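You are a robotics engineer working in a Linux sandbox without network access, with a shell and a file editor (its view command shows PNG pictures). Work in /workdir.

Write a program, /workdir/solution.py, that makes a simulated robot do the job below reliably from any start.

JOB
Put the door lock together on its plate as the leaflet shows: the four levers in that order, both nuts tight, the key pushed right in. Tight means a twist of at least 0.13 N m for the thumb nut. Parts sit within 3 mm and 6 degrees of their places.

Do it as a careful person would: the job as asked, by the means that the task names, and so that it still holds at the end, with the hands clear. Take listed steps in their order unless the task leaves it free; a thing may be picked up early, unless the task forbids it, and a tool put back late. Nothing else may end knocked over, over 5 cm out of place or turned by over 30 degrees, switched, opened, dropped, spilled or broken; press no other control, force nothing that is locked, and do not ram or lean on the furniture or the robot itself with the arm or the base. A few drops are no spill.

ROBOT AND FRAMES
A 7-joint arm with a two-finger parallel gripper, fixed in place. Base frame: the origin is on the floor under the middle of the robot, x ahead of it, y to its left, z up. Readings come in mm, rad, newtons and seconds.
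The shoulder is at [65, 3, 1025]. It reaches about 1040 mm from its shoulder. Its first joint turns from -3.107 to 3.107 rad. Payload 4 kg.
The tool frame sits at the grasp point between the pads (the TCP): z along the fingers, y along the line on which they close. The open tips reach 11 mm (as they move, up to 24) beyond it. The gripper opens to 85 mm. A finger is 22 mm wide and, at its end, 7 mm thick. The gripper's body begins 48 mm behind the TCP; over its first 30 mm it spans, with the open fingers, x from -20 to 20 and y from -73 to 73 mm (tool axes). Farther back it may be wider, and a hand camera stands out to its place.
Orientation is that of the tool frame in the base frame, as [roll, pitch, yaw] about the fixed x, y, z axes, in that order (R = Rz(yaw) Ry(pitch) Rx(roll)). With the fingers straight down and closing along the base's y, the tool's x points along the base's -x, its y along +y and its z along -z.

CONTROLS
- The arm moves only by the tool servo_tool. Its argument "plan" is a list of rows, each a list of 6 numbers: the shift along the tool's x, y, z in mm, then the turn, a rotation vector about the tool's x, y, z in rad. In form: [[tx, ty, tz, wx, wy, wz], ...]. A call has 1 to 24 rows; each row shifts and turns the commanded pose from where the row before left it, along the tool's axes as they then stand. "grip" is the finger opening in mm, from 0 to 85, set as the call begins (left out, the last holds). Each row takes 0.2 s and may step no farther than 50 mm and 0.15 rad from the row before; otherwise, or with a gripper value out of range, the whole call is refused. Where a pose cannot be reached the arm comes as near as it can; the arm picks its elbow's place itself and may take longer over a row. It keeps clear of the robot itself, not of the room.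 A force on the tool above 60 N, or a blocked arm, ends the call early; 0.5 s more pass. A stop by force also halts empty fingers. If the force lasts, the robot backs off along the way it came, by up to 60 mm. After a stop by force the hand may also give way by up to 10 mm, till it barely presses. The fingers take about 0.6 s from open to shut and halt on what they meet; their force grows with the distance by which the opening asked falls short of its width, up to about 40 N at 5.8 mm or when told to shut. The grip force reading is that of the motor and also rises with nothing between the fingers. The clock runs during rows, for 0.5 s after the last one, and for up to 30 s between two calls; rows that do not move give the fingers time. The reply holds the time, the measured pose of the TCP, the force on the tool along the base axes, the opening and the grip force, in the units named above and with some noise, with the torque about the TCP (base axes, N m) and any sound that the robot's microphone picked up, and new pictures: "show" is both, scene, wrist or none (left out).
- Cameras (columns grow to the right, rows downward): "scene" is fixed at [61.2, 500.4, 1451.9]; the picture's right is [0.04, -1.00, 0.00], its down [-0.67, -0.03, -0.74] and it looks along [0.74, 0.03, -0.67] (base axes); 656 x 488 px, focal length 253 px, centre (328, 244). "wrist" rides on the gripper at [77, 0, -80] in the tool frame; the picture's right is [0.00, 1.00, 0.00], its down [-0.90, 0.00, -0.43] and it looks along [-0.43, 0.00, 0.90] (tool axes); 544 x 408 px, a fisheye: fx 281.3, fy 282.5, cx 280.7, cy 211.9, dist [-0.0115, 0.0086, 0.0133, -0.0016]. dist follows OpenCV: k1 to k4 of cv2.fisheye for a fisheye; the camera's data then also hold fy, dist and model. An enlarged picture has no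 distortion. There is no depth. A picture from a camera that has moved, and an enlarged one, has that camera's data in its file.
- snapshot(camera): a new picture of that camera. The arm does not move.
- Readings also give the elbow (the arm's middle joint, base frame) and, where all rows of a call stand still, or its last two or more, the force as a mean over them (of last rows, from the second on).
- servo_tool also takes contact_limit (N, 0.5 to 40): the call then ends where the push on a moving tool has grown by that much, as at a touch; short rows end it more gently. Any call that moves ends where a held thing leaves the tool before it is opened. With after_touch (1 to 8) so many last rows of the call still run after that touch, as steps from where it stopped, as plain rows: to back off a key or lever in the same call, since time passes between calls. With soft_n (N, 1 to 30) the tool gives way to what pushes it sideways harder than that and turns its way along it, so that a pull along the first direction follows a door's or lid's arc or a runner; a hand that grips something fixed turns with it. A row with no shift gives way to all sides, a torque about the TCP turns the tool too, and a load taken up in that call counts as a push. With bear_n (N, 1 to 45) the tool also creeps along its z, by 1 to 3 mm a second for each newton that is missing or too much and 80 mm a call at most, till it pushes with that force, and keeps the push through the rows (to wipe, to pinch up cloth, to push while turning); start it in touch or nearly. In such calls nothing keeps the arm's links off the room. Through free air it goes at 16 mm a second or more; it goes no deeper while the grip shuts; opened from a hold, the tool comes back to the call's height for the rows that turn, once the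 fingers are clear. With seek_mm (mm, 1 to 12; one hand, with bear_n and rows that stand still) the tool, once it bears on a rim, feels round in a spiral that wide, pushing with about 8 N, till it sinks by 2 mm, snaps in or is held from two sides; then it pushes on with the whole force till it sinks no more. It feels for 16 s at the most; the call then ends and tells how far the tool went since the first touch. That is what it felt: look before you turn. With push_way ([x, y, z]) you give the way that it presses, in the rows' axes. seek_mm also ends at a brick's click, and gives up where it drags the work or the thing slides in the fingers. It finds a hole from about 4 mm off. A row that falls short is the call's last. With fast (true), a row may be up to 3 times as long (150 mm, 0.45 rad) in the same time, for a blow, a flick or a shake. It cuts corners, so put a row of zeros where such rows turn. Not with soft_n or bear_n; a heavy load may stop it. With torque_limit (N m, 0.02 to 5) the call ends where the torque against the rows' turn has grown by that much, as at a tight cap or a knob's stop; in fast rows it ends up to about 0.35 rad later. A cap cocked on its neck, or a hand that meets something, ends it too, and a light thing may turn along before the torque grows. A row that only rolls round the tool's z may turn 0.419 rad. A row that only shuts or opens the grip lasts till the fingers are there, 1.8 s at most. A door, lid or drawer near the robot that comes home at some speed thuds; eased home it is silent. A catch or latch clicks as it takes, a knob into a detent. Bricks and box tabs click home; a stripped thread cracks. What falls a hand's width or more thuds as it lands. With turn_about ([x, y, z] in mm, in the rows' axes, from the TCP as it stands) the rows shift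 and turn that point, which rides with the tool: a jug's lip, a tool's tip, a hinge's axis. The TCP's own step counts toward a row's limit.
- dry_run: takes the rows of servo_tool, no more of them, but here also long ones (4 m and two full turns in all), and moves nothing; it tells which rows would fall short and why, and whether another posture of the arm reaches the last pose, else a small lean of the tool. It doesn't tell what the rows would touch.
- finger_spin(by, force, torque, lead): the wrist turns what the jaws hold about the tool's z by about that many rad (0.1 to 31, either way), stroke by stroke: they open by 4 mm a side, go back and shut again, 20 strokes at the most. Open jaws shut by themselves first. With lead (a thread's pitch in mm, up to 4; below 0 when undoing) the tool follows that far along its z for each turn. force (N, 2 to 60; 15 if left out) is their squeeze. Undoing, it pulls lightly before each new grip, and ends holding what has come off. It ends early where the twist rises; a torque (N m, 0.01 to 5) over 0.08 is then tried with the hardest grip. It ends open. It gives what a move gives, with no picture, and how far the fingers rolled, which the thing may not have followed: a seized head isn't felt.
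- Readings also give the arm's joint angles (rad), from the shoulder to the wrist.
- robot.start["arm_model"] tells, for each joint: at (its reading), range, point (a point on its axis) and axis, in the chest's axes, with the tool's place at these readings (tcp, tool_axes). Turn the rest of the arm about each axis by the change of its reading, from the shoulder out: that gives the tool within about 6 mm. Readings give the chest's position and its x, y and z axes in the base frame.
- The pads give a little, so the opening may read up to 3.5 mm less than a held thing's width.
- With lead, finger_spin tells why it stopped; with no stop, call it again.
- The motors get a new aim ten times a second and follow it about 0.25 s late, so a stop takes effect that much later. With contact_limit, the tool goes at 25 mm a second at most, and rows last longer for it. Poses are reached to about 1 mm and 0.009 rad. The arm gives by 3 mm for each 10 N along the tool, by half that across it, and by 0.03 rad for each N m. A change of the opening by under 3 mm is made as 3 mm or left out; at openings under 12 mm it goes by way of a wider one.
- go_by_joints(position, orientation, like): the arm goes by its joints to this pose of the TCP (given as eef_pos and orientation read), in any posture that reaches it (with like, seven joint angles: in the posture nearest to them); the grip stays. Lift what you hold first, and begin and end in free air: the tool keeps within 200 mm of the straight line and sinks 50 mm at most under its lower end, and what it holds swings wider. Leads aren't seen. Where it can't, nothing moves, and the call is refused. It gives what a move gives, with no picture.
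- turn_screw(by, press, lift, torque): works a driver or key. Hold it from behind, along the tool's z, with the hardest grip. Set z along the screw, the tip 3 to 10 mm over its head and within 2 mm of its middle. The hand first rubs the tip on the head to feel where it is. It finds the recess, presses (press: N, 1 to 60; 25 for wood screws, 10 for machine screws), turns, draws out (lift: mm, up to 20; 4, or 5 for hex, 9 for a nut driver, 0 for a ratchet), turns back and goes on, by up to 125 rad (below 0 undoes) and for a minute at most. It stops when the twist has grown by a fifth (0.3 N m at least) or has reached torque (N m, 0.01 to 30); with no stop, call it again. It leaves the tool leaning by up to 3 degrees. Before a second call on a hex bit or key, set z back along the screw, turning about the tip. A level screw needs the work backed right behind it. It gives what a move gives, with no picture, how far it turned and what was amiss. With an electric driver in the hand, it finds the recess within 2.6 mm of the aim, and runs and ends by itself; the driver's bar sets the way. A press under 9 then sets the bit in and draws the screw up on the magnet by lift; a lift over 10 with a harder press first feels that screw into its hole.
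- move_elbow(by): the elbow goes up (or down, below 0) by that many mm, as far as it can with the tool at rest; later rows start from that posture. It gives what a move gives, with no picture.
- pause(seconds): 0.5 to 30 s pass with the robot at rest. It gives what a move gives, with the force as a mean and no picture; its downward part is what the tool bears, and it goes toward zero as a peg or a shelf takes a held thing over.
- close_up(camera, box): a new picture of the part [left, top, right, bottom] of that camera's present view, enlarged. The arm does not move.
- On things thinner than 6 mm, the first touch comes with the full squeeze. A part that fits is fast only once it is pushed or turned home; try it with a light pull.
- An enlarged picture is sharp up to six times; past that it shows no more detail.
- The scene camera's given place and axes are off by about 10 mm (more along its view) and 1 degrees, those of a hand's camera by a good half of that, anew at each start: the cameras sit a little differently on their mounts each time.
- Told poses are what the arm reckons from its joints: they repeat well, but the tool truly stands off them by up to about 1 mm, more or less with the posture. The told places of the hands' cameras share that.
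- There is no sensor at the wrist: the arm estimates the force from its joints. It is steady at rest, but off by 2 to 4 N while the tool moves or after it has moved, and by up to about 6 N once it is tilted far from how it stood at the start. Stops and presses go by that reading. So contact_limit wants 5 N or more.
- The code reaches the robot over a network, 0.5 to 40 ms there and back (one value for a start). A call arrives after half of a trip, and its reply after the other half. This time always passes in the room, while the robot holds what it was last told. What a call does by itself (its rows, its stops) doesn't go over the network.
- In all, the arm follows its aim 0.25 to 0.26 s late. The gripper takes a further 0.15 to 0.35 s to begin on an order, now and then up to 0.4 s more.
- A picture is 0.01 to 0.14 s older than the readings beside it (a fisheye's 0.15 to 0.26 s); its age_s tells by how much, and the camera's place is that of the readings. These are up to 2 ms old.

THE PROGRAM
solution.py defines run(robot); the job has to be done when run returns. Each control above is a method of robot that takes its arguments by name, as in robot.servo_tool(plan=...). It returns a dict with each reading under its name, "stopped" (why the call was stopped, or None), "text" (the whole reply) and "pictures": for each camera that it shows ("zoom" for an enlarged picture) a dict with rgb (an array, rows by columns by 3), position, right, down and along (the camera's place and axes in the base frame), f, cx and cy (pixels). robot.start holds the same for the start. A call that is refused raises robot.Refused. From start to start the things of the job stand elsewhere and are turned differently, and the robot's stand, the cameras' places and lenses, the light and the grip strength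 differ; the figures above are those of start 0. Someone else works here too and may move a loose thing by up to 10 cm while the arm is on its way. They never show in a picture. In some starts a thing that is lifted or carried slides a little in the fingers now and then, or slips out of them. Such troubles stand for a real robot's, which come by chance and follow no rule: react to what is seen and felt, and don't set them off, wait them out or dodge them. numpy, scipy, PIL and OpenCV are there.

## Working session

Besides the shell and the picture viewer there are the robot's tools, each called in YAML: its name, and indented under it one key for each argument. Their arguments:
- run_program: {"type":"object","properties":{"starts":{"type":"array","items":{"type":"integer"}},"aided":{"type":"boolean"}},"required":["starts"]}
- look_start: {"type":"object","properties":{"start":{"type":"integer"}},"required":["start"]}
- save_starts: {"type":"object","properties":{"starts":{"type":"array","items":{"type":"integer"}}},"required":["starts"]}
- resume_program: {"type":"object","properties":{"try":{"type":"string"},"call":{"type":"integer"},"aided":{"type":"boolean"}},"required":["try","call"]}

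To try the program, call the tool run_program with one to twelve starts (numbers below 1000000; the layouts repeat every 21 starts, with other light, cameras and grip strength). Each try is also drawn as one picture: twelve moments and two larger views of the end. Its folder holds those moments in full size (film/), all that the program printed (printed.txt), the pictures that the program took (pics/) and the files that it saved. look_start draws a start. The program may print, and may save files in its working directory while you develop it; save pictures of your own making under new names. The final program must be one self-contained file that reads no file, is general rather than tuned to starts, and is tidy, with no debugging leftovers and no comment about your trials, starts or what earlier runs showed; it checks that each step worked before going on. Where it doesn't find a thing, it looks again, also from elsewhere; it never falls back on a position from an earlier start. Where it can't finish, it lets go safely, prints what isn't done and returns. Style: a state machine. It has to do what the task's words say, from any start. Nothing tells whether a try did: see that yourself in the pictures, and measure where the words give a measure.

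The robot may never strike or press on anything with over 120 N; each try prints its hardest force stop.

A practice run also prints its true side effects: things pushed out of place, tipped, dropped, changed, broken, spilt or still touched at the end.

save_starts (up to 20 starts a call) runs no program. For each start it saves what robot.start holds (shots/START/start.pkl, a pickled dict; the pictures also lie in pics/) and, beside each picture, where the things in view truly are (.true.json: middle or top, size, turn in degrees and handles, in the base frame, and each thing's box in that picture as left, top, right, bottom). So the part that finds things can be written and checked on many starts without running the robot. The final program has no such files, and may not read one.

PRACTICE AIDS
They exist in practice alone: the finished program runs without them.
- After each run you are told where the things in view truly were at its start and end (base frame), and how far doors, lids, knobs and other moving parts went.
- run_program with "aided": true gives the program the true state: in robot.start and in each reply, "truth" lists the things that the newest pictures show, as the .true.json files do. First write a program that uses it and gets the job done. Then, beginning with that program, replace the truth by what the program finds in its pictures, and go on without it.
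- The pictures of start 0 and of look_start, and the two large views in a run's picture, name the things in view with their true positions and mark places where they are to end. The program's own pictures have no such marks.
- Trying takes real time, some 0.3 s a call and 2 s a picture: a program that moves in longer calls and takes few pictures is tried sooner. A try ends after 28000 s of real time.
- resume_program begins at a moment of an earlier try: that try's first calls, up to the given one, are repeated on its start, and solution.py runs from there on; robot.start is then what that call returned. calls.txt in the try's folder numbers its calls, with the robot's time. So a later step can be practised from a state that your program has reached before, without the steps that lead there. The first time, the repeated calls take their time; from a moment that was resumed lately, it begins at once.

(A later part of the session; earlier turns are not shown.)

```bash
cd /workdir && ls && wc -l src/*.py dev/*.py && cat src/a_geometry.py src/b_models.py
```

```text
dev
pics
runs
shots
solution.py
src
start0
   151 src/a_geometry.py
   196 src/b_models.py
   277 src/c_vision.py
   128 src/d_parts.py
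   133 src/e_arm.py
   160 src/f_bench.py
   412 src/g_job.py
    11 dev/brief.py
     9 dev/c2.py
    11 dev/c3.py
     9 dev/c4.py
    24 dev/cal.py
    36 dev/cal2.py
    61 dev/debug.py
    22 dev/hand.py
    29 dev/lib.py
    93 dev/lib0.py
    16 dev/mont.py
    54 dev/pfit.py
    46 dev/plan.py
    14 dev/rect.py
    12 dev/resume.py
    10 dev/show.py
    15 dev/show2.py
     6 dev/sub.py
    18 dev/t_c.py
    12 dev/t_cal.py
    23 dev/t_col.py
    12 dev/t_ex.py
     9 dev/t_ik.py
    28 dev/t_key.py
    17 dev/t_len.py
    19 dev/t_m.py
    28 dev/t_par.py
    22 dev/t_rack.py
    10 dev/t_s.py
    54 dev/t_tune.py
     6 dev/tile.py
    22 dev/x_nut.py
    21 dev/x_touch.py
  2236 total
"""Assembles the lever door lock on its plate, as its leaflet shows.

The hand camera does the measuring.  The program finds the plate, calibrates the camera's mount on it and
then runs a state machine over the leaflet's steps: find the part, pick it up, measure it in the fingers,
line it up, put it in, check it.  Lengths are in mm and poses are 4 x 4 matrices in the base frame.
The lock's frame has its origin on top of the steel plate, x toward the bolt's head and y toward the pins.
"""
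import collections
import contextlib
import enum
import itertools

import cv2
import numpy as np
from scipy.spatial.transform import Rotation

UP = np.array([0.0, 0.0, 1.0])


# ------------------------------------------------------------------------------------------ geometry

def shift(x=0.0, y=0.0, z=0.0):
    pose = np.eye(4)
    pose[:3, 3] = x, y, z
    return pose


def turn(axis, degrees):
    pose = np.eye(4)
    c, s = np.cos(np.radians(degrees)), np.sin(np.radians(degrees))
    i, j = {'x': (1, 2), 'y': (2, 0), 'z': (0, 1)}[axis]
    pose[i, i], pose[i, j], pose[j, i], pose[j, j] = c, -s, s, c
    return pose


def twist(steps):
    """Poses from rows of a shift and a rotation vector."""
    steps = np.asarray(steps, float)
    poses = np.zeros(steps.shape[:-1] + (4, 4))
    poses[..., :3, :3] = Rotation.from_rotvec(steps[..., 3:]).as_matrix()
    poses[..., :3, 3] = steps[..., :3]
    poses[..., 3, 3] = 1
    return poses


def untwist(pose):
    return np.r_[pose[:3, 3], Rotation.from_matrix(pose[:3, :3]).as_rotvec()]


def inverse(pose):
    out = np.eye(4)
    out[:3, :3] = pose[:3, :3].T
    out[:3, 3] = -pose[:3, :3].T @ pose[:3, 3]
    return out


def carry(pose, points):
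    return points @ np.swapaxes(pose[..., :3, :3], -1, -2) + (pose[:3, 3] if pose.ndim == 2 else pose[:, None, :3, 3])


def raised(pose, height):
    return shift(z=height) @ pose


def unit(vectors):
    return vectors / np.maximum(np.linalg.norm(vectors, axis=-1, keepdims=True), 1e-9)


def wrap(degrees):
    return (degrees + 180) % 360 - 180


def angle_between(a, b):
    return np.degrees(np.arccos(np.clip(unit(a) @ unit(b), -1, 1)))


def swing(a, b):
    """The shortest turn that takes direction a to direction b."""
    return twist(np.r_[0, 0, 0, unit(np.cross(a, b)) * np.radians(angle_between(a, b))])


def heading(pose):
    return np.degrees(np.arctan2(pose[1, 0], pose[0, 0]))


DOWN = turn('x', 180)


class Boxes:
    """A set of oriented boxes."""

    def __init__(self, centres=(), halves=(), axes=()):
        self.centres = np.reshape(centres, (-1, 3)).astype(float)
        self.halves = np.reshape(halves, (-1, 3)).astype(float)
        self.axes = np.reshape(axes, (-1, 3, 3)).astype(float)

    @staticmethod
    def of(*spans):
        """From rows of x from, x to, y from, y to, z from, z to."""
        spans = np.reshape(spans, (-1, 3, 2))
        return Boxes(spans.mean(2), np.abs(np.diff(spans, axis=2)) / 2, [np.eye(3)] * len(spans))

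    @staticmethod
    def post(x, y, radius, bottom, top):
        """An upright cylinder, as an octagon."""
        slab = Boxes.of((-radius, radius, -0.41 * radius, 0.41 * radius, bottom, top))
        return sum((slab.at(shift(x, y) @ turn('z', a)) for a in (0, 45, 90, 135)), Boxes())

    def __add__(self, other):
        return Boxes(np.r_[self.centres, other.centres], np.r_[self.halves, other.halves], np.r_[self.axes, other.axes])

    def at(self, pose):
        return Boxes(carry(pose, self.centres), self.halves, pose[:3, :3] @ self.axes)

    def part(self, which):
        return Boxes(self.centres[which], self.halves[which], self.axes[which])

    def grown(self, by):
        return Boxes(self.centres, np.maximum(self.halves + by, 0.01), self.axes)

    def corners(self):
        signs = np.array(list(itertools.product((-1, 1), repeat=3)))
        return (self.centres[:, None] + (signs * self.halves[:, None]) @ self.axes.swapaxes(1, 2)).reshape(-1, 3)

    def gap(self, other, enough=25.0):
        """A lower bound of the distance to the other boxes; below zero where they overlap."""
        if not len(self.centres) or not len(other.centres):
            return enough
        offset = np.einsum('ijk,jkl->ijl', self.centres[:, None] - other.centres, other.axes)
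        rough = np.linalg.norm(np.maximum(np.abs(offset) - other.halves, 0), axis=2)
        i, j = np.nonzero(rough - np.linalg.norm(self.halves, axis=1)[:, None] < enough)
        if not len(i):
            return enough
        mine, theirs = self.axes[i].swapaxes(1, 2), other.axes[j].swapaxes(1, 2)
        ways = unit(np.concatenate([mine, theirs, np.cross(mine[:, :, None], theirs[:, None]).reshape(-1, 9, 3)], 1))
        gaps = (np.abs(ways @ (self.centres[i] - other.centres[j])[..., None])
                - np.abs(ways @ self.axes[i]) @ self.halves[i][..., None]
                - np.abs(ways @ other.axes[j]) @ other.halves[j][..., None])[..., 0]
        gaps[np.linalg.norm(ways, axis=2) < 0.5] = -np.inf
        return min(enough, gaps.max(1).min())

    def hide(self, eye, points):
        """Which points lie behind a box, seen from the eye."""
        start = np.einsum('jk,jkl->jl', eye - self.centres, self.axes)
        way = np.einsum('ik,jkl->ijl', points - eye, self.axes)
        way[np.abs(way) < 1e-9] = 1e-9
        a, b = (-self.halves - start) / way, (self.halves - start) / way
        enter, leave = np.minimum(a, b).max(2), np.maximum(a, b).min(2)
        return ((enter < leave) & (enter < 1) & (leave > 0)).any(1)


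# -------------------------------------------------------------------------------- shapes of the things

def arc(x, y, radius, start=0, stop=360):
    angles = np.radians(np.linspace(start, stop, max(3, int(abs(stop - start) / 15)) + 1))
    return np.c_[x + radius * np.cos(angles), y + radius * np.sin(angles)]


def circle(x, y, radius):
    return arc(x, y, radius)[:-1]


def slot(left, right, radius):
    return np.r_[arc(right, 0, radius, -90, 90), arc(left, 0, radius, 90, 270)]


def rounded(left, right, half, radius):
    x, y = (right - radius, left + radius), half - radius
    return np.r_[arc(x[0], y, radius, 0, 90), arc(x[1], y, radius, 90, 180),
                 arc(x[1], -y, radius, 180, 270), arc(x[0], -y, radius, 270, 360)]


def along(outline, spacing):
    """Evenly spaced points of a closed outline, and its direction at each."""
    outline = np.asarray(outline, float)
    sides = np.roll(outline, -1, 0) - outline
    ends = np.r_[0, np.cumsum(np.linalg.norm(sides, axis=1))]
    count = max(12, int(ends[-1] / spacing))
    places = (np.arange(count) + 0.5) * ends[-1] / count
    i = np.searchsorted(ends, places) - 1
    return outline[i] + unit(sides[i]) * (places - ends[i])[:, None], unit(sides[i])


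class Shape:
    """The edges of a thing, for finding its pose in pictures; boxes enclose it, and solid ones hide its far edges."""

    def __init__(self, boxes, solid=None):
        self.boxes, self.solid = boxes, boxes if solid is None else solid
        self.points, self.tangents, self.faces, self.sides = (np.zeros((0, 3)) for _ in range(4))
        self.heights, self.bores, self.rods = np.zeros(0), np.zeros(0), []

    def rim(self, outline, z, other_z, hole=False, spacing=1.5, pose=np.eye(4), keep=None):
        """The edge at height z of a wall that follows a counter-clockwise outline and ends at other_z."""
        flat, way = along(outline, spacing)
        if keep:
            flat, way = flat[keep(*flat.T)], way[keep(*flat.T)]
        count, rotation = len(flat), pose[:3, :3].T
        side = np.c_[way[:, 1], -way[:, 0], np.zeros(count)] * (-1 if hole else 1)
        self.points = np.r_[self.points, carry(pose, np.c_[flat, np.full(count, z)])]
        self.tangents = np.r_[self.tangents, np.c_[way, np.zeros(count)] @ rotation]
        self.faces = np.r_[self.faces, np.tile(UP * np.sign(z - other_z), (count, 1)) @ rotation]
        self.sides = np.r_[self.sides, side @ rotation]
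        self.heights = np.r_[self.heights, np.full(count, abs(z - other_z))]
        self.bores = np.r_[self.bores, np.full(count, np.ptp(flat, axis=0).min() if hole else 1e6)]
        return self

    def wall(self, outline, bottom, top, **options):
        return self.rim(outline, top, bottom, **options).rim(outline, bottom, top, **options)

    def rod(self, x, y, radius, bottom, top, spacing=1.5):
        """An upright cylinder, whose outline depends on where it is seen from."""
        self.rods.append((np.array([x, y]), radius, np.arange(bottom + spacing / 2, top, spacing)))
        return self

    def edges(self, eye):
        """Points, directions and outward normals of the edges that show from the eye, and which are outlines."""
        view = unit(eye - self.points)
        face, side = (view * self.faces).sum(1), (view * self.sides).sum(1)
        through = (side > 0) & (self.heights * (1 - face ** 2) < self.bores * side * -face)
        outline = np.where(face > 0, side * self.heights < 0.1, through & (side * self.heights >= 0.1))
        crease = (face > 0.1) & (side * self.heights > 0.9)
        shown = outline | crease
        outward = np.where((face > 0)[:, None], self.sides, self.faces)
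        out = [(self.points[shown], self.tangents[shown], outward[shown], outline[shown])]
        for centre, radius, heights in self.rods:
            toward = eye[:2] - centre
            if np.linalg.norm(toward) < max(2 * radius, 0.2 * abs(eye[2] - heights.mean())):
                continue
            middle, spread = np.arctan2(toward[1], toward[0]), np.arccos(radius / np.linalg.norm(toward))
            for angle in (middle - spread, middle + spread):
                normals = np.tile([np.cos(angle), np.sin(angle), 0], (len(heights), 1))
                points = np.c_[centre + radius * normals[:, :2], heights]
                out.append((points, np.tile(UP, (len(heights), 1)), normals, np.ones(len(heights), bool)))
        return [np.concatenate(column) for column in zip(*out)]


BENCH = -23.0
BENCH_TOP = ((-261, 450), (-224, 131))
PINS = ((-34.0, 12.5, 3.0, 1.8), (14.0, 12.5, 2.5, 1.25))
STUDS = ((-44.0, -14.0), (44.0, -14.0))
BUSH = (0.0, -12.0)
PIN_TOP, STUD_TOP = 20.7, 34.3
KEY_BLOCK = (265.0, -85.0, -20.0)


def plate_shape():
    boxes = Boxes.of((-88, 88, -50.5, 50.5, BENCH, -2.5), (-70, 58, -34, 34, -2.5, 0)) + Boxes.post(*BUSH, 6.2, 0, 5.3)
    shape = Shape(boxes).wall([(-69.9, -33.7), (57.8, -33.7), (57.8, 33.7), (-69.9, 33.7)], -2.5, 0, spacing=2.5)
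    shape.rim(circle(*BUSH, 6.15), 5.3, 0).rim(circle(*BUSH, 3.8), 5.3, 0, hole=True)
    for x, y, radius, tip, top in [pin + (PIN_TOP,) for pin in PINS] + [stud + (3, 1.95, STUD_TOP) for stud in STUDS]:
        shape.rim(circle(x, y, tip), top, top - 30).rod(x, y, radius, 2, top - 3, 3)
        shape.boxes = shape.solid = shape.boxes + Boxes.of((x - radius, x + radius, y - radius, y + radius, 0, top))
    for x, y in itertools.product((-80, 80), (-42, 42)):
        shape.rim(circle(x, y, 3), -1.9, -2.5)
    return shape


def lever_outlines(belly, gate):
    outer = [(-10, 4), (-10, -4), (-5, -10.5), (20, -10.5), (28, -10.5 - belly), (40, -10.5 - belly), (48, -10.5),
             (65, -10.5), (65, 10.5), (-5, 10.5)]
    return [np.array(outer), circle(0, 0, 3.7), slot(gate, gate + 10, 3.5)]


def lever_shape(belly, gate):
    outer, hole, gate = lever_outlines(belly, gate)
    shape = Shape(Boxes.of((-5, 65, -10.5, 10.5, 0, 3), (-10, -5, -6, 6, 0, 3), (25, 43, -10.5 - belly, -10.5, 0, 3)), Boxes())
    return shape.wall(outer, 0, 3).wall(hole, 0, 3, hole=True, spacing=1).wall(gate, 0, 3, hole=True, spacing=1)


def bolt_shape():
    boxes = Boxes.of((-12.8, 72, -10.4, 10.4, 0, 4), (72, 108.4, -10.4, 10.4, 0, 13))
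    shape, outer = Shape(boxes, boxes.part([1])), rounded(-12.8, 108.4, 10.3, 1.5)
    shape.rim(outer, 0, 4).rim(outer, 3.9, 0, keep=lambda x, y: x < 71).rim(rounded(72.3, 107.8, 10.1, 1.5), 12.6, 4)
    for outline in (slot(-3, 3, 3.7), slot(45, 51, 3.3)):
        shape.wall(outline, 0, 3.9, hole=True, spacing=1)
    return shape


def cover_shape():
    shape = Shape(Boxes.of((-57, 57, -29, 29, 0, 25)))
    shape.rim(rounded(-57, 57, 29, 3), 25, 0, spacing=2.5)
    shape.rim(rounded(-57, 57, 29, 1), 0, 25, spacing=2.5, keep=lambda x, y: (x < 55) | (y < 0))
    keyhole = np.r_[arc(*BUSH, 4.2, -57, 237), arc(0, -20.7, 2.3, 180, 360)]
    for outline in [circle(*stud, 3.6) for stud in STUDS] + [keyhole]:
        shape.rim(outline, 25, 24.9, hole=True, spacing=0.7)
    return shape


def sleeve_shape():
    shape = Shape(Boxes.post(0, 0, 7, 0, 22)).wall(circle(0, 0, 6.9), 0, 22, spacing=1).rod(0, 0, 6.9, 0, 22, 1)
    return shape.wall(circle(0, 0, 3.4), 0, 22, hole=True, spacing=0.7)


def nut_shape():
    body = Boxes.post(0, 0, 9.55, 0, 13.5)
    shape = Shape(body + Boxes.of((-3, 3, -3, 3, 13.5, 16)), body)
    return shape.wall(circle(0, 0, 9.55), 0.5, 13.5, spacing=1).rod(0, 0, 9.55, 0.5, 13.5, 1)


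def key_shape():
    bow, bit = shift(z=54) @ turn('x', 90), turn('z', 90) @ turn('x', 90)
    shape = Shape(Boxes.of((-13, 13, -1.7, 1.7, 41, 67), (-3.3, 3.3, -3.3, 3.3, 0, 41), (-1.5, 1.5, -10, 0, 7, 17.5)),
                  Boxes.of((-9, 9, -2.2, 2.2, 44, 52)) + Boxes.post(0, 0, 5.1, 39.5, 42) + Boxes.post(0, 0, 3.4, 1, 40))
    shape.wall(circle(0, 0, 13), -1.7, 1.7, pose=bow, spacing=1, keep=lambda x, y: y > -11.5)
    shape.wall(circle(0, 3, 4.3), -1.7, 1.7, pose=bow, hole=True, spacing=1)
    shape.wall([(-9.9, 7), (-3.4, 7), (-3.4, 17.5), (-9.9, 17.5)], -1.5, 1.5, pose=bit, spacing=0.7, keep=lambda x, y: x < -3.5)
    return shape.wall(circle(0, 0, 5), 40, 42, spacing=1).rim(circle(0, 0, 2.5), 0, 5, spacing=0.7).rod(0, 0, 3.3, 1, 38, 1)


def furniture():
    """What stands round the plate, in the lock's frame: bench, sill, leaflets, racks, key block and dresser."""
    rails = [(x - 4, x + 4, -139, 90, BENCH, BENCH + 8) for x in (-205, -155)]
    rails += [(x - 4, x + 4, -149, -108, BENCH, BENCH + 8) for x in (-33, 39)]
    floors = [(-209, -151, -139, 90, BENCH, BENCH + 1.5), (-37, 43, -149, -108, BENCH, BENCH + 1.5)]
    fixed = [(-900, 1200, -228, 140, BENCH - 40, BENCH - 0.7), (-280, 1200, 134, 400, BENCH, 87), (-280, 1200, 118, 400, 68, 87)]
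    others = [(243, 287, -108, -64, BENCH, BENCH + 30), (325, 700, -79, 79, BENCH, BENCH + 90)]
    leaflets = Boxes.of((-220, 900, 0, 60, 0, 330)).at(shift(0, 122, 87) @ turn('x', -24))
    return Boxes.of(*rails, *floors, *fixed, *others) + leaflets


def finger_reach(opening):
    """How far the fingertips stand beyond the TCP."""
    return np.sqrt(57.1 ** 2 - (opening / 2 - 6.2) ** 2) - 33.1


def fingers(opening, least=None):
    """The fingers at this opening, or all the room that they sweep down to the least opening."""
    least = opening if least is None else least
    inner, outer, tip, root = least / 2, opening / 2, finger_reach(least), finger_reach(opening)
    one = Boxes.of((-11, 11, inner, outer + 7, root - 38, tip), (-8, 8, outer + 7, outer + 13, root - 42, tip - 7),
                   (-19.5, 19.5, inner, outer + 31, root - 58, tip - 39),
                   (-20, 20, 6 + inner / 2, 54 + outer / 2, -62, root - 58), (-20, 20, 0, 66 + outer / 4, -97, -62))
    return one + one.at(turn('z', 180))


def padded_hand(opening, least, sideways, ahead=0.0):
    """The hand with some air round it: a little at the fingertips and more farther back."""
    both = fingers(opening, least)
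    return (both.part([0, 1, 5, 6]).grown((sideways, sideways, ahead)) + both.part([2, 3, 4, 7, 8, 9]).grown(3)
            + WRIST.grown(9))


WRIST = (Boxes.of((-19, 19, -25, 25, -65, -51), (-57, -30, -18, 18, -125, -87), (38, 101, -13, 13, -128, -86),
                  (38, 82, -50, 50, -177, -142), (-48, 48, -60, 60, -360, -255)) + Boxes.post(0, 0, 39, -260, -103))
PLATE = plate_shape()
```

```bash
cd /workdir && cat src/c_vision.py src/d_parts.py
```

```text
# -------------------------------------------------------------------------------------------- seeing

class Picture:
    """A picture of the hand camera, with the tool's pose and the fingers' opening at that moment."""

    def __init__(self, data, tool, opening, mount):
        self.data, self.tool, self.opening, self.mount = data, tool, opening, mount
        self.rgb = np.ascontiguousarray(data['rgb'])
        self.size = np.array(self.rgb.shape[1::-1])
        self.image = cv2.GaussianBlur(np.sqrt(self.rgb.astype(np.float32) * 255), (0, 0), 0.8)
        self.hand = (fingers(opening).grown(0.8) + WRIST.part(slice(0, 1))).at(tool)

    @property
    def camera(self):
        return self.tool @ self.mount

    def project(self, points, camera=None):
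        """Pixels of points in the base frame."""
        camera = self.camera if camera is None else camera
        local = (points - camera[:3, 3]) @ camera[:3, :3]
        data = self.data
        if data.get('model') == 'fisheye':
            radius = np.maximum(np.hypot(local[..., 0], local[..., 1]), 1e-9)
            angle = np.minimum(np.arctan2(radius, local[..., 2]), 1.6)
            scale = angle * np.polyval(np.r_[np.array(data['dist'])[::-1], 1], angle ** 2) / radius
        else:
            scale = 1 / np.maximum(local[..., 2], 1.0)
        return local[..., :2] * scale[..., None] * (data['f'], data.get('fy', data['f'])) + (data['cx'], data['cy'])

    def inside(self, pixels, border=3):
        within = ((pixels > border) & (pixels < self.size - 1 - border)).all(-1)
        if self.data.get('model') == 'fisheye':
            within &= np.linalg.norm(pixels - (self.data['cx'], self.data['cy']), axis=-1) < 1.05 * self.data['f']
        return within

    def shows(self, points, blockers=Boxes()):
        return self.inside(self.project(points)) & ~(self.hand + blockers).hide(self.camera[:3, 3], points)

    def pixels_per_mm(self, point):
        return self.data['f'] / np.linalg.norm(point - self.camera[:3, 3])

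    def edges_of(self, shape, pose, blockers):
        """The shape's edges that should show here, in the shape's own frame."""
        eye = carry(inverse(pose), self.camera[:3, 3])
        points, tangents, outward, outline = shape.edges(eye)
        shown = self.shows(carry(pose, points), blockers) & ~shape.solid.grown(-0.7).hide(eye, points + 0.5 * outward)
        return points[shown], tangents[shown], outward[shown], outline[shown]

    def normals(self, points, tangents):
        pixels = self.project(points)
        way = unit(self.project(points + 0.1 * tangents) - pixels)
        return pixels, np.stack([-way[..., 1], way[..., 0]], -1)

    def nearest_edges(self, pixels, normals, span):
        """How far along each normal the clearest edge lies, and whether there is one."""
        steps = np.arange(-span - 1, span + 1.01, 0.5)
        profile = sample(self.image, pixels[:, None] + steps[:, None] * normals[:, None])
        slope = np.linalg.norm(profile[:, 2:] - profile[:, :-2], axis=2)
        peaks = (slope[:, 1:-1] >= slope[:, :-2]) & (slope[:, 1:-1] >= slope[:, 2:])
        best = (peaks * np.sqrt(slope[:, 1:-1]) * (1 - 0.6 * (steps[2:-2] / (span + 1)) ** 2)).argmax(1)
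        rows = np.arange(len(pixels))
        before, peak, after = (slope[rows, best + k] for k in range(3))
        offset = steps[best + 2] + 0.25 * np.clip((before - after) / np.minimum(before - 2 * peak + after, -1e-6), -2, 2)
        return offset, peaks[rows, best] & (peak > 3.0)

    def edge_maps(self, zoom):
        """How clearly an edge across each of eight directions shows near each pixel of a smaller copy."""
        image = cv2.resize(self.image, None, fx=zoom, fy=zoom, interpolation=cv2.INTER_AREA)
        dx, dy = cv2.Sobel(image, -1, 1, 0, scale=0.125), cv2.Sobel(image, -1, 0, 1, scale=0.125)
        xx, xy, yy = (dx * dx).sum(2), (dx * dy).sum(2), (dy * dy).sum(2)
        maps = []
        for angle in np.arange(8) * np.pi / 8:
            c, s = np.cos(angle), np.sin(angle)
            power = np.maximum(c * c * xx + 2 * c * s * xy + s * s * yy, 0).astype(np.float32)
            clear = power / (power + 16) * (power / (xx + yy + 1e-6)) ** 3
            maps.append(cv2.GaussianBlur(cv2.dilate(clear, np.ones((2, 2), np.uint8)), (0, 0), 0.8))
        return np.array(maps)

    def search(self, shape, poses, radius, blockers=Boxes()):
        """Slides each pose over its level plane to where the picture's edges suit it best; gives (score, pose) for each."""
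        zoom = min(1.0, 1.3 / self.pixels_per_mm(poses[0][:3, 3]))
        reach = int(np.ceil(radius * 1.3))
        maps = np.pad(self.edge_maps(zoom), ((0, 0), (reach, reach + 1), (reach, reach + 1)))
        windows = np.lib.stride_tricks.sliding_window_view(maps, (2 * reach + 1,) * 2, axis=(1, 2))
        found = []
        for pose in poses:
            points, tangents, _, outline = self.edges_of(shape, pose, blockers)
            if outline.sum() < 12:
                found.append((0.0, pose))
                continue
            pixels, normals = self.normals(carry(pose, points[outline]), tangents[outline] @ pose[:3, :3].T)
            way = np.round(np.arctan2(normals[:, 1], normals[:, 0]) * 8 / np.pi).astype(int) % 8
            columns, rows = np.round((pixels + 0.5) * zoom).astype(int).T
            scores = windows[way, rows, columns].mean(0)
            best = np.array(np.unravel_index(scores.argmax(), scores.shape))[::-1] - reach
            middle = carry(pose, points.mean(0))
            slopes = (self.project(middle + np.eye(3)[:2]) - self.project(middle)) * zoom
            found.append((float(scores.max()), shift(*np.linalg.solve(slopes.T, best)) @ pose))
        return found


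def best_of(scored):
    return max(scored, key=lambda item: item[0])


def sample(image, pixels):
    pixels = pixels.astype(np.float32)
    return cv2.remap(image, pixels[..., 0], pixels[..., 1], cv2.INTER_LINEAR, borderMode=cv2.BORDER_REPLICATE)


def fit_edges(shape, pictures, poses_at, prior, spans, blockers=Boxes(), start=None):
    """Moves a shape until its edges lie on those of the pictures.

    poses_at(x) gives the shape's pose for each picture and the camera's mount, for unknowns x that are expected
    within prior of zero.  Returns x and the share of the shape's outline that was found in place, with a little
    more for its inner edges.
    """
    x, share = np.zeros(len(prior)) if start is None else start, 0.0
    for span in spans:
        poses, mount = poses_at(x)
        matches, weight, outlines = [], [], []
        for index, (picture, pose) in enumerate(zip(pictures, poses)):
            picture.mount = mount
            points, tangents, _, outline = picture.edges_of(shape, pose, blockers)
            if len(points):
                scale = picture.pixels_per_mm(pose[:3, 3])
                pixels, normals = picture.normals(carry(pose, points), tangents @ pose[:3, :3].T)
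                offset, found = picture.nearest_edges(pixels, normals, max(1.5, span * scale))
                matches.append((index, points, pixels + offset[:, None] * normals, normals / scale))
                weight.extend(found * np.where(outline, 1.0, 0.5))
                outlines.extend(outline)
        if sum(outlines) < 20:
            return x, 0.0

        def misses(x):
            poses, mount = poses_at(x)
            return np.concatenate([((pictures[i].project(carry(poses[i], points), pictures[i].tool @ mount) - targets)
                                    * normals).sum(1) for i, points, targets, normals in matches])

        weight, miss, step = np.array(weight), misses(x), np.zeros(len(x))
        slopes = np.stack([(misses(x + nudge) - miss) / 1e-3 for nudge in np.diag(prior * 1e-3)], 1)
        for _ in range(6):
            trust = weight / (1 + ((miss + slopes @ step) / max(0.12, span / 4)) ** 2) / 0.6 ** 2
            step = -np.linalg.solve(slopes.T @ (slopes * trust[:, None]) + np.eye(len(x)),
                                    slopes.T @ (miss * trust) + x / prior)
        x = x + step * prior
        placed, outlines = (np.abs(miss + slopes @ step) < max(0.3, span / 2)) & (weight > 0), np.array(outlines)
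        share = placed[outlines].mean() + 0.15 * placed[~outlines].sum() / max((~outlines).sum(), 15)
    return x, share


def fit_pose(shape, pictures, pose, prior, spans=(2.5, 2.0, 1.5, 1.0, 0.6, 0.5), blockers=Boxes(), pivot=None):
    """The shape's pose near the given one, and how well it fits.

    prior holds the expected errors in mm and degrees, in the pivot's axes or else in the shape's own.  As the arm's
    told pose is a little off in each posture, every further picture may be shifted slightly against the first.
    """
    mount, pivot = pictures[0].mount, pose @ shift(*shape.points.mean(0)) if pivot is None else pivot
    prior = np.r_[prior[:3], np.radians(prior[3:]), np.full(3 * len(pictures) - 3, 0.4)]

    def poses_at(x):
        first = pivot @ twist(x[:6]) @ inverse(pivot) @ pose
        return [first] + [shift(*offset) @ first for offset in x[6:].reshape(-1, 3)], mount

    x, share = fit_edges(shape, pictures, poses_at, prior, spans, blockers)
    return poses_at(x)[0][0], share


class TopView:
    """A picture laid flat on a level plane: frame is the plane's pose, area its x and y ranges."""

    def __init__(self, picture, frame, area, scale, blockers=Boxes()):
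        self.frame, self.area, self.scale, self.eye = frame, area, scale, picture.camera[:3, 3]
        x, y = np.meshgrid(np.arange(area[0], area[1], 1 / scale), np.arange(area[2], area[3], 1 / scale))
        points = carry(frame, np.stack([x, y, 0 * x], -1))
        self.rgb = sample(picture.rgb, picture.project(points)).astype(np.float32)
        sparse = points[::4, ::4]
        shown = picture.shows(sparse.reshape(-1, 3), blockers + picture.hand.grown(1.5)).reshape(sparse.shape[:2])
        self.valid = np.repeat(np.repeat(shown, 4, 0), 4, 1)[:x.shape[0], :x.shape[1]].astype(np.float32)

    def stamp(self, outlines, degrees, size, grow=0.0):
        """A mask of the first outline less the others, turned about its origin."""
        masks = []
        for outline in outlines:
            points = np.asarray(outline) @ turn('z', degrees)[:2, :2].T * self.scale + size
            masks.append(cv2.fillPoly(np.zeros((2 * size + 1,) * 2, np.uint8), [np.round(points * 16).astype(np.int32)], 1, shift=4))
        mask = masks[0] * (sum(masks[1:]) == 0)
        disc = cv2.getStructuringElement(cv2.MORPH_ELLIPSE, (2 * int(round(abs(grow) * self.scale)) + 1,) * 2)
        return (cv2.dilate if grow > 0 else cv2.erode)(mask.astype(np.uint8), disc).astype(np.float32)

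    def mean_under(self, values, mask):
        """The mean of the values under the mask at each place, and the share of the mask that is in view."""
        seen = cv2.filter2D(self.valid, -1, mask, borderType=cv2.BORDER_CONSTANT)
        total = cv2.filter2D(values * self.valid, -1, mask, borderType=cv2.BORDER_CONSTANT)
        return total / np.maximum(seen, 1), seen / mask.sum()

    def peaks(self, scores, angles, least, apart, most):
        """The best places of a score map, as (score, pose)."""
        found, scores = [], scores.copy()
        while len(found) < most and scores.max() > least:
            row, column = np.unravel_index(scores.argmax(), scores.shape)
            place = shift(self.area[0] + column / self.scale, self.area[2] + row / self.scale)
            found.append((float(scores[row, column]), self.frame @ place @ turn('z', angles[row, column])))
            cv2.circle(scores, (int(column), int(row)), int(apart * self.scale), -1, -1)
        return found


def plate_candidates(picture, height):
    """Places where a grey rectangle of the plate's size lies within a wooden frame, the likeliest first."""
    view = TopView(picture, shift(z=height), (-500, 950, -950, 950), 0.4)
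    grey = np.clip(np.log((view.rgb[..., 2] + 4) / (view.rgb[..., 0] + 4)), -1, 0.4)
    steel, board = [rounded(-64, 64, 34, 1)], [rounded(-82, 82, 50, 1), rounded(-67, 67, 37, 1)]
    scores, angles = np.full(grey.shape, -1, np.float32), np.zeros(grey.shape)
    for degrees in range(0, 180, 6):
        score, seen = 0, 1
        for sign, mask in ((1, view.stamp(steel, degrees, 42, -3)), (-1, view.stamp(board, degrees, 42))):
            mean, share = view.mean_under(grey, mask)
            score = score + sign * mean - np.sqrt(np.maximum(view.mean_under(grey ** 2, mask)[0] - mean ** 2, 0))
            seen = np.minimum(seen, share)
        better = (score > scores) & (seen > 0.6)
        scores[better], angles[better] = score[better], degrees
    return view.peaks(scores, angles, 0.15, 80, 3)


def tint(rgb):
    """Red against green, blue against green, and brightness, as logarithms."""
    red, green, blue = np.moveaxis(np.log(rgb + 4.0), -1, 0)
    return np.stack([red - green, blue - green, green], -1)


def part_candidates(picture, lock, kinds):
    """Places that have a kind's colour, against the bench's wood, in the kind's outline: (score, kind, pose)."""
    level, eye = 12, carry(inverse(lock), picture.camera[:3, 3])
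    bench = eye[:2, None] + (np.array(BENCH_TOP) - eye[:2, None]) * (1 - level / (eye[2] - BENCH))
    view = TopView(picture, raised(lock, BENCH + level), bench.ravel(), 0.5)
    if not view.valid.any():
        return []
    tints = tint(view.rgb)
    tints -= np.median(tints[view.valid > 0], 0)
    found = []
    for kind in kinds:
        likeness = (view.valid / (1 + (((tints - kind.tint) / kind.spread) ** 2).sum(2) ** 2)).astype(np.float32)
        scores, angles = np.zeros(likeness.shape, np.float32), np.zeros(likeness.shape)
        size = int((np.abs(kind.outline).max() + 22) * view.scale)
        for degrees in [0] if kind.is_round else range(0, 180, 10):
            inner = view.stamp([kind.outline], degrees, size, -2)
            outer = view.stamp([kind.outline], degrees, size, 14) - view.stamp([kind.outline], degrees, size, 6)
            score = cv2.filter2D(likeness, -1, inner / inner.sum() - outer / outer.sum(), borderType=cv2.BORDER_CONSTANT)
            angles[score > scores] = degrees
            scores = np.maximum(score, scores)
        peaks = view.peaks(scores, angles, 0.25, np.abs(kind.outline).max() + 10, 8 if kind.is_round else 3)
        found += [(score, kind, pose) for score, pose in peaks]
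    return found


def locate(kind, pictures, guesses, radius, blockers, prior=(3, 3, 3, 12, 8, 4)):
    """The pose near one of the guesses that suits the pictures best, as (share, pose)."""
    searches = [picture.search(kind.shape, guesses, radius, blockers) for picture in pictures]
    fits = []
    tried = []
    for found in sorted(zip(*searches), key=lambda found: -sum(score for score, _ in found)):
        pose = found[0][1]
        if len(tried) == 6 or any(np.linalg.norm(untwist(inverse(other) @ pose)[3:]) < 0.14 for other in tried):
            continue
        tried.append(pose)
        middle = carry(pose, kind.middle)
        normal, target = 1e-3 * np.eye(3), 1e-3 * middle
        for picture, (_, seen) in zip(pictures, found):
            ray = unit(carry(seen, kind.middle) - picture.camera[:3, 3])
            across = np.eye(3) - np.outer(ray, ray)
            normal, target = normal + across, target + across @ picture.camera[:3, 3]
        pose = shift(*(np.linalg.solve(normal, target) - middle)) @ pose
        pose, share = fit_pose(kind.shape, pictures, pose, prior, blockers=blockers)
        fits.append((share - 0.08 * (pose[2, 2] < 0.7), pose))
    return best_of(fits)


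# ----------------------------------------------------------------------------------------- the parts

Grasp = collections.namedtuple('Grasp', 'cost pose width')
Step = collections.namedtuple('Step', 'name kind seat hover lifts')
TILTS = (0, 10, -10, 20, -20, 30, -30, 40, -40, 50, -50, 60, -60, 70, -70, 80, -80)
EVERY_WAY = range(0, 360, 15)


def pinches(cost, centre, width, side, yaws, lowest, tilts=TILTS[:13], offsets=(0,)):
    """Grasps whose pads close on a point of a part, in the part's frame; the more they cover, the less they cost.

    side holds half the length, the bottom and the top of the face that the part offers to a pad, yaws the ways
    that the tool may face with their costs, and lowest the heights that the fingertips may reach down to.
    """
    across, back = np.meshgrid(np.arange(-10.75, 11, 0.5), np.arange(0.25, 36, 0.5))
    pad = np.c_[across.ravel(), np.zeros(across.size), finger_reach(width) - back.ravel()]
    sure = (np.abs(across.ravel()) < 9) & (back.ravel() > 1)
    grasps = []
    for tilt, (rank, low), offset in itertools.product(tilts, enumerate(lowest), offsets):
        pose = turn('y', tilt) @ DOWN
        x, _, z = carry(pose, pad).T
        level = (z + low - z.min() > side[1]) & (z + low - z.min() < side[2])
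        pose[:3, 3] = offset - x[level].mean(), 0, low - z.min()
        area = (level & sure & (np.abs(x + pose[0, 3]) < side[0])).sum() / 4
        grasps += [Grasp(cost + extra + abs(tilt) / 10 + rank / 2 + abs(offset) / 6 + 50 / area,
                         shift(*centre) @ turn('z', yaw) @ pose, width) for yaw, extra in yaws if area > 3]
    return grasps


class Kind:
    """A sort of part: how it looks, how it may lie and how it may be taken.

    tint is its colour against the bench's, outline its rough shape from above, and rests holds the turns
    in which it may lie, the usual one first.
    """

    def __init__(self, name, shape, tint, spread, outline, grasps, rests=(np.eye(4),), is_round=False):
        self.name, self.shape, self.tint, self.spread, self.outline = name, shape, tint, spread, outline
        self.grasps = sorted(grasps, key=lambda grasp: grasp.cost)
        self.rests, self.is_round = rests, is_round
        corners = shape.boxes.corners()
        self.middle = (corners.min(0) + corners.max(0)) / 2

    def guesses(self, place, yaw, floor):
        """Poses in which the part may lie over this place."""
        poses = []
        for index, rest in enumerate(self.rests):
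            yaws = yaw + np.add.outer((0, 180), (0, -5, 5, -10, 10)).ravel()
            for angle in (range(0, 360, 15) if index else [yaw]) if self.is_round else yaws:
                pose = shift(*place[:2]) @ turn('z', angle) @ rest @ shift(*-self.middle)
                poses.append(raised(pose, floor - self.shape.boxes.at(pose).corners()[:, 2].min()))
        return poses


class Thing:
    """A part and where it is."""

    def __init__(self, kind, pose, share=1.0):
        self.kind, self.pose, self.share = kind, pose, share

    @property
    def boxes(self):
        return self.kind.shape.boxes.at(self.pose)

    @property
    def middle(self):
        return carry(self.pose, self.kind.middle)


def lever(name, belly, gate, tint, spread):
    both, ends, depths = ((0, 0), (180, 0)), ((90, 0), (-90, 0)), (-2, -1.2, -0.5, 0.3)
    grasps = []
    for cost, place in ((0, 34), (1, 29), (1, 39), (2, 24), (2, 44), (3, 8), (4, 3), (3, 59), (4, 62)):
        bulge = belly * (20 < place < 48)
        grasps += pinches(cost, (place, -bulge / 2), 21 + bulge, (8, 0, 3), both, depths, TILTS[:7])
    grasps += pinches(3, (27.5, 0), 75, (4, 0, 3), ends, (-4, -2.8, -5.5, -1.7, -7, -0.6), TILTS, (0, 2, -2, 4, -4, 6, -6))
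    return Kind(name, lever_shape(belly, gate), tint, spread, rounded(-37, 37, 11, 3), grasps,
                [turn(*lean) for lean in (('x', 0), ('x', 27), ('x', -27), ('y', 10), ('y', -10), ('x', 180))])


def bolt():
    both, ends = ((180, 0), (0, 1.5)), ((90, 0), (-90, 0))
    grasps = pinches(2, (90, 0), 36, (10, 5, 13), ends, (5, 7), TILTS[:7], (0, 6, -6))
    for cost, place, top in ((0, 64, 4), (0.5, 72, 13), (1, 84, 13), (1.5, 98, 13), (3, 45, 4)):
        grasps += pinches(cost, (place, 0), 20.8, (10, 0, top), both, (0.7, -0.5) if top == 4 else (1.5, 4), TILTS[:7])
    return Kind('bolt', bolt_shape(), (-0.14, 0.34, 0.25), (0.15, 0.16, 0.8), rounded(-60, 60, 10.5, 1), grasps)


def cover():
    grasps = [grasp for x in (0, 15, -15, 30, -30)
              for grasp in pinches(abs(x) / 12, (x, 0), 58, (20, 0, 25), ((0, 0), (180, 0)), (6, 13), TILTS[:11])]
    return Kind('cover', cover_shape(), (-0.72, 0.1, -0.65), (0.25, 0.25, 0.7), rounded(-57, 57, 29, 3), grasps)


def sleeve():
    grasps = pinches(0, (0, 0), 14, (3, 0, 22), [(yaw, 0) for yaw in EVERY_WAY], (7, 3, 12))
    return Kind('sleeve', sleeve_shape(), (0.04, -0.5, -0.1), (0.09, 0.28, 1.2), circle(0, 0, 8), grasps,
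                (np.eye(4), turn('y', 90)), True)


def nut():
    grasps = pinches(0, (0, 0), 19, (3, 0, 13.5), [(yaw, 0) for yaw in EVERY_WAY], (2.5, 5))
    return Kind('nut', nut_shape(), (0.03, -0.4, 0.15), (0.09, 0.22, 1.0), circle(0, 0, 10), grasps,
                (np.eye(4), turn('y', 90)), True)


def key():
    grasps = pinches(0, (0, 0), 3.4, (10, 43, 67), ((0, 0), (180, 0)), (46,), TILTS[:7])
    grasps += pinches(3, (0, 0), 26, (2, 50, 58), ((90, 0), (-90, 0)), (46, 42))
    return Kind('key', key_shape(), (-0.14, 0.34, 0.2), (0.15, 0.2, 0.9), circle(0, 0, 7), grasps)


BOLT, COVER, SLEEVE, NUT, KEY = bolt(), cover(), sleeve(), nut(), key()
LEVERS = (lever('brass lever', 2, 45.1, (0.03, -0.4, 0.05), (0.08, 0.17, 0.7)),
          lever('blued lever', 5, 45.7, (-0.52, 0.85, -0.45), (0.25, 0.3, 0.9)),
          lever('copper lever', 4, 46.3, (0.48, -0.4, -0.5), (0.17, 0.25, 0.8)),
          lever('black lever', 3, 46.9, (-0.15, 0.35, -1.0), (0.15, 0.2, 0.5)))
KINDS = (BOLT, COVER) + LEVERS + (NUT, SLEEVE, KEY)
SIDES = ('left', 'right')
STEPS = ([Step('bolt', BOLT, shift(*PINS[0][:2]), 27, (0.5, 7))]
         + [Step(kind.name, kind, shift(*PINS[0][:2], height), 27 - height, (1, 16.5 - height))
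            for height, kind in zip((4, 7, 10, 13), LEVERS)]
         + [Step(side + ' sleeve', SLEEVE, shift(*stud), 41, (1, 8)) for side, stud in zip(SIDES, STUDS)]
         + [Step('cover', COVER, shift(), 41, (0.3, 3))]
         + [Step(side + ' nut', NUT, shift(*stud, 25), 16, (3, 4)) for side, stud in zip(SIDES, STUDS)]
         + [Step('key', KEY, shift(*BUSH, 1.5), 31, (2, 3))])
```

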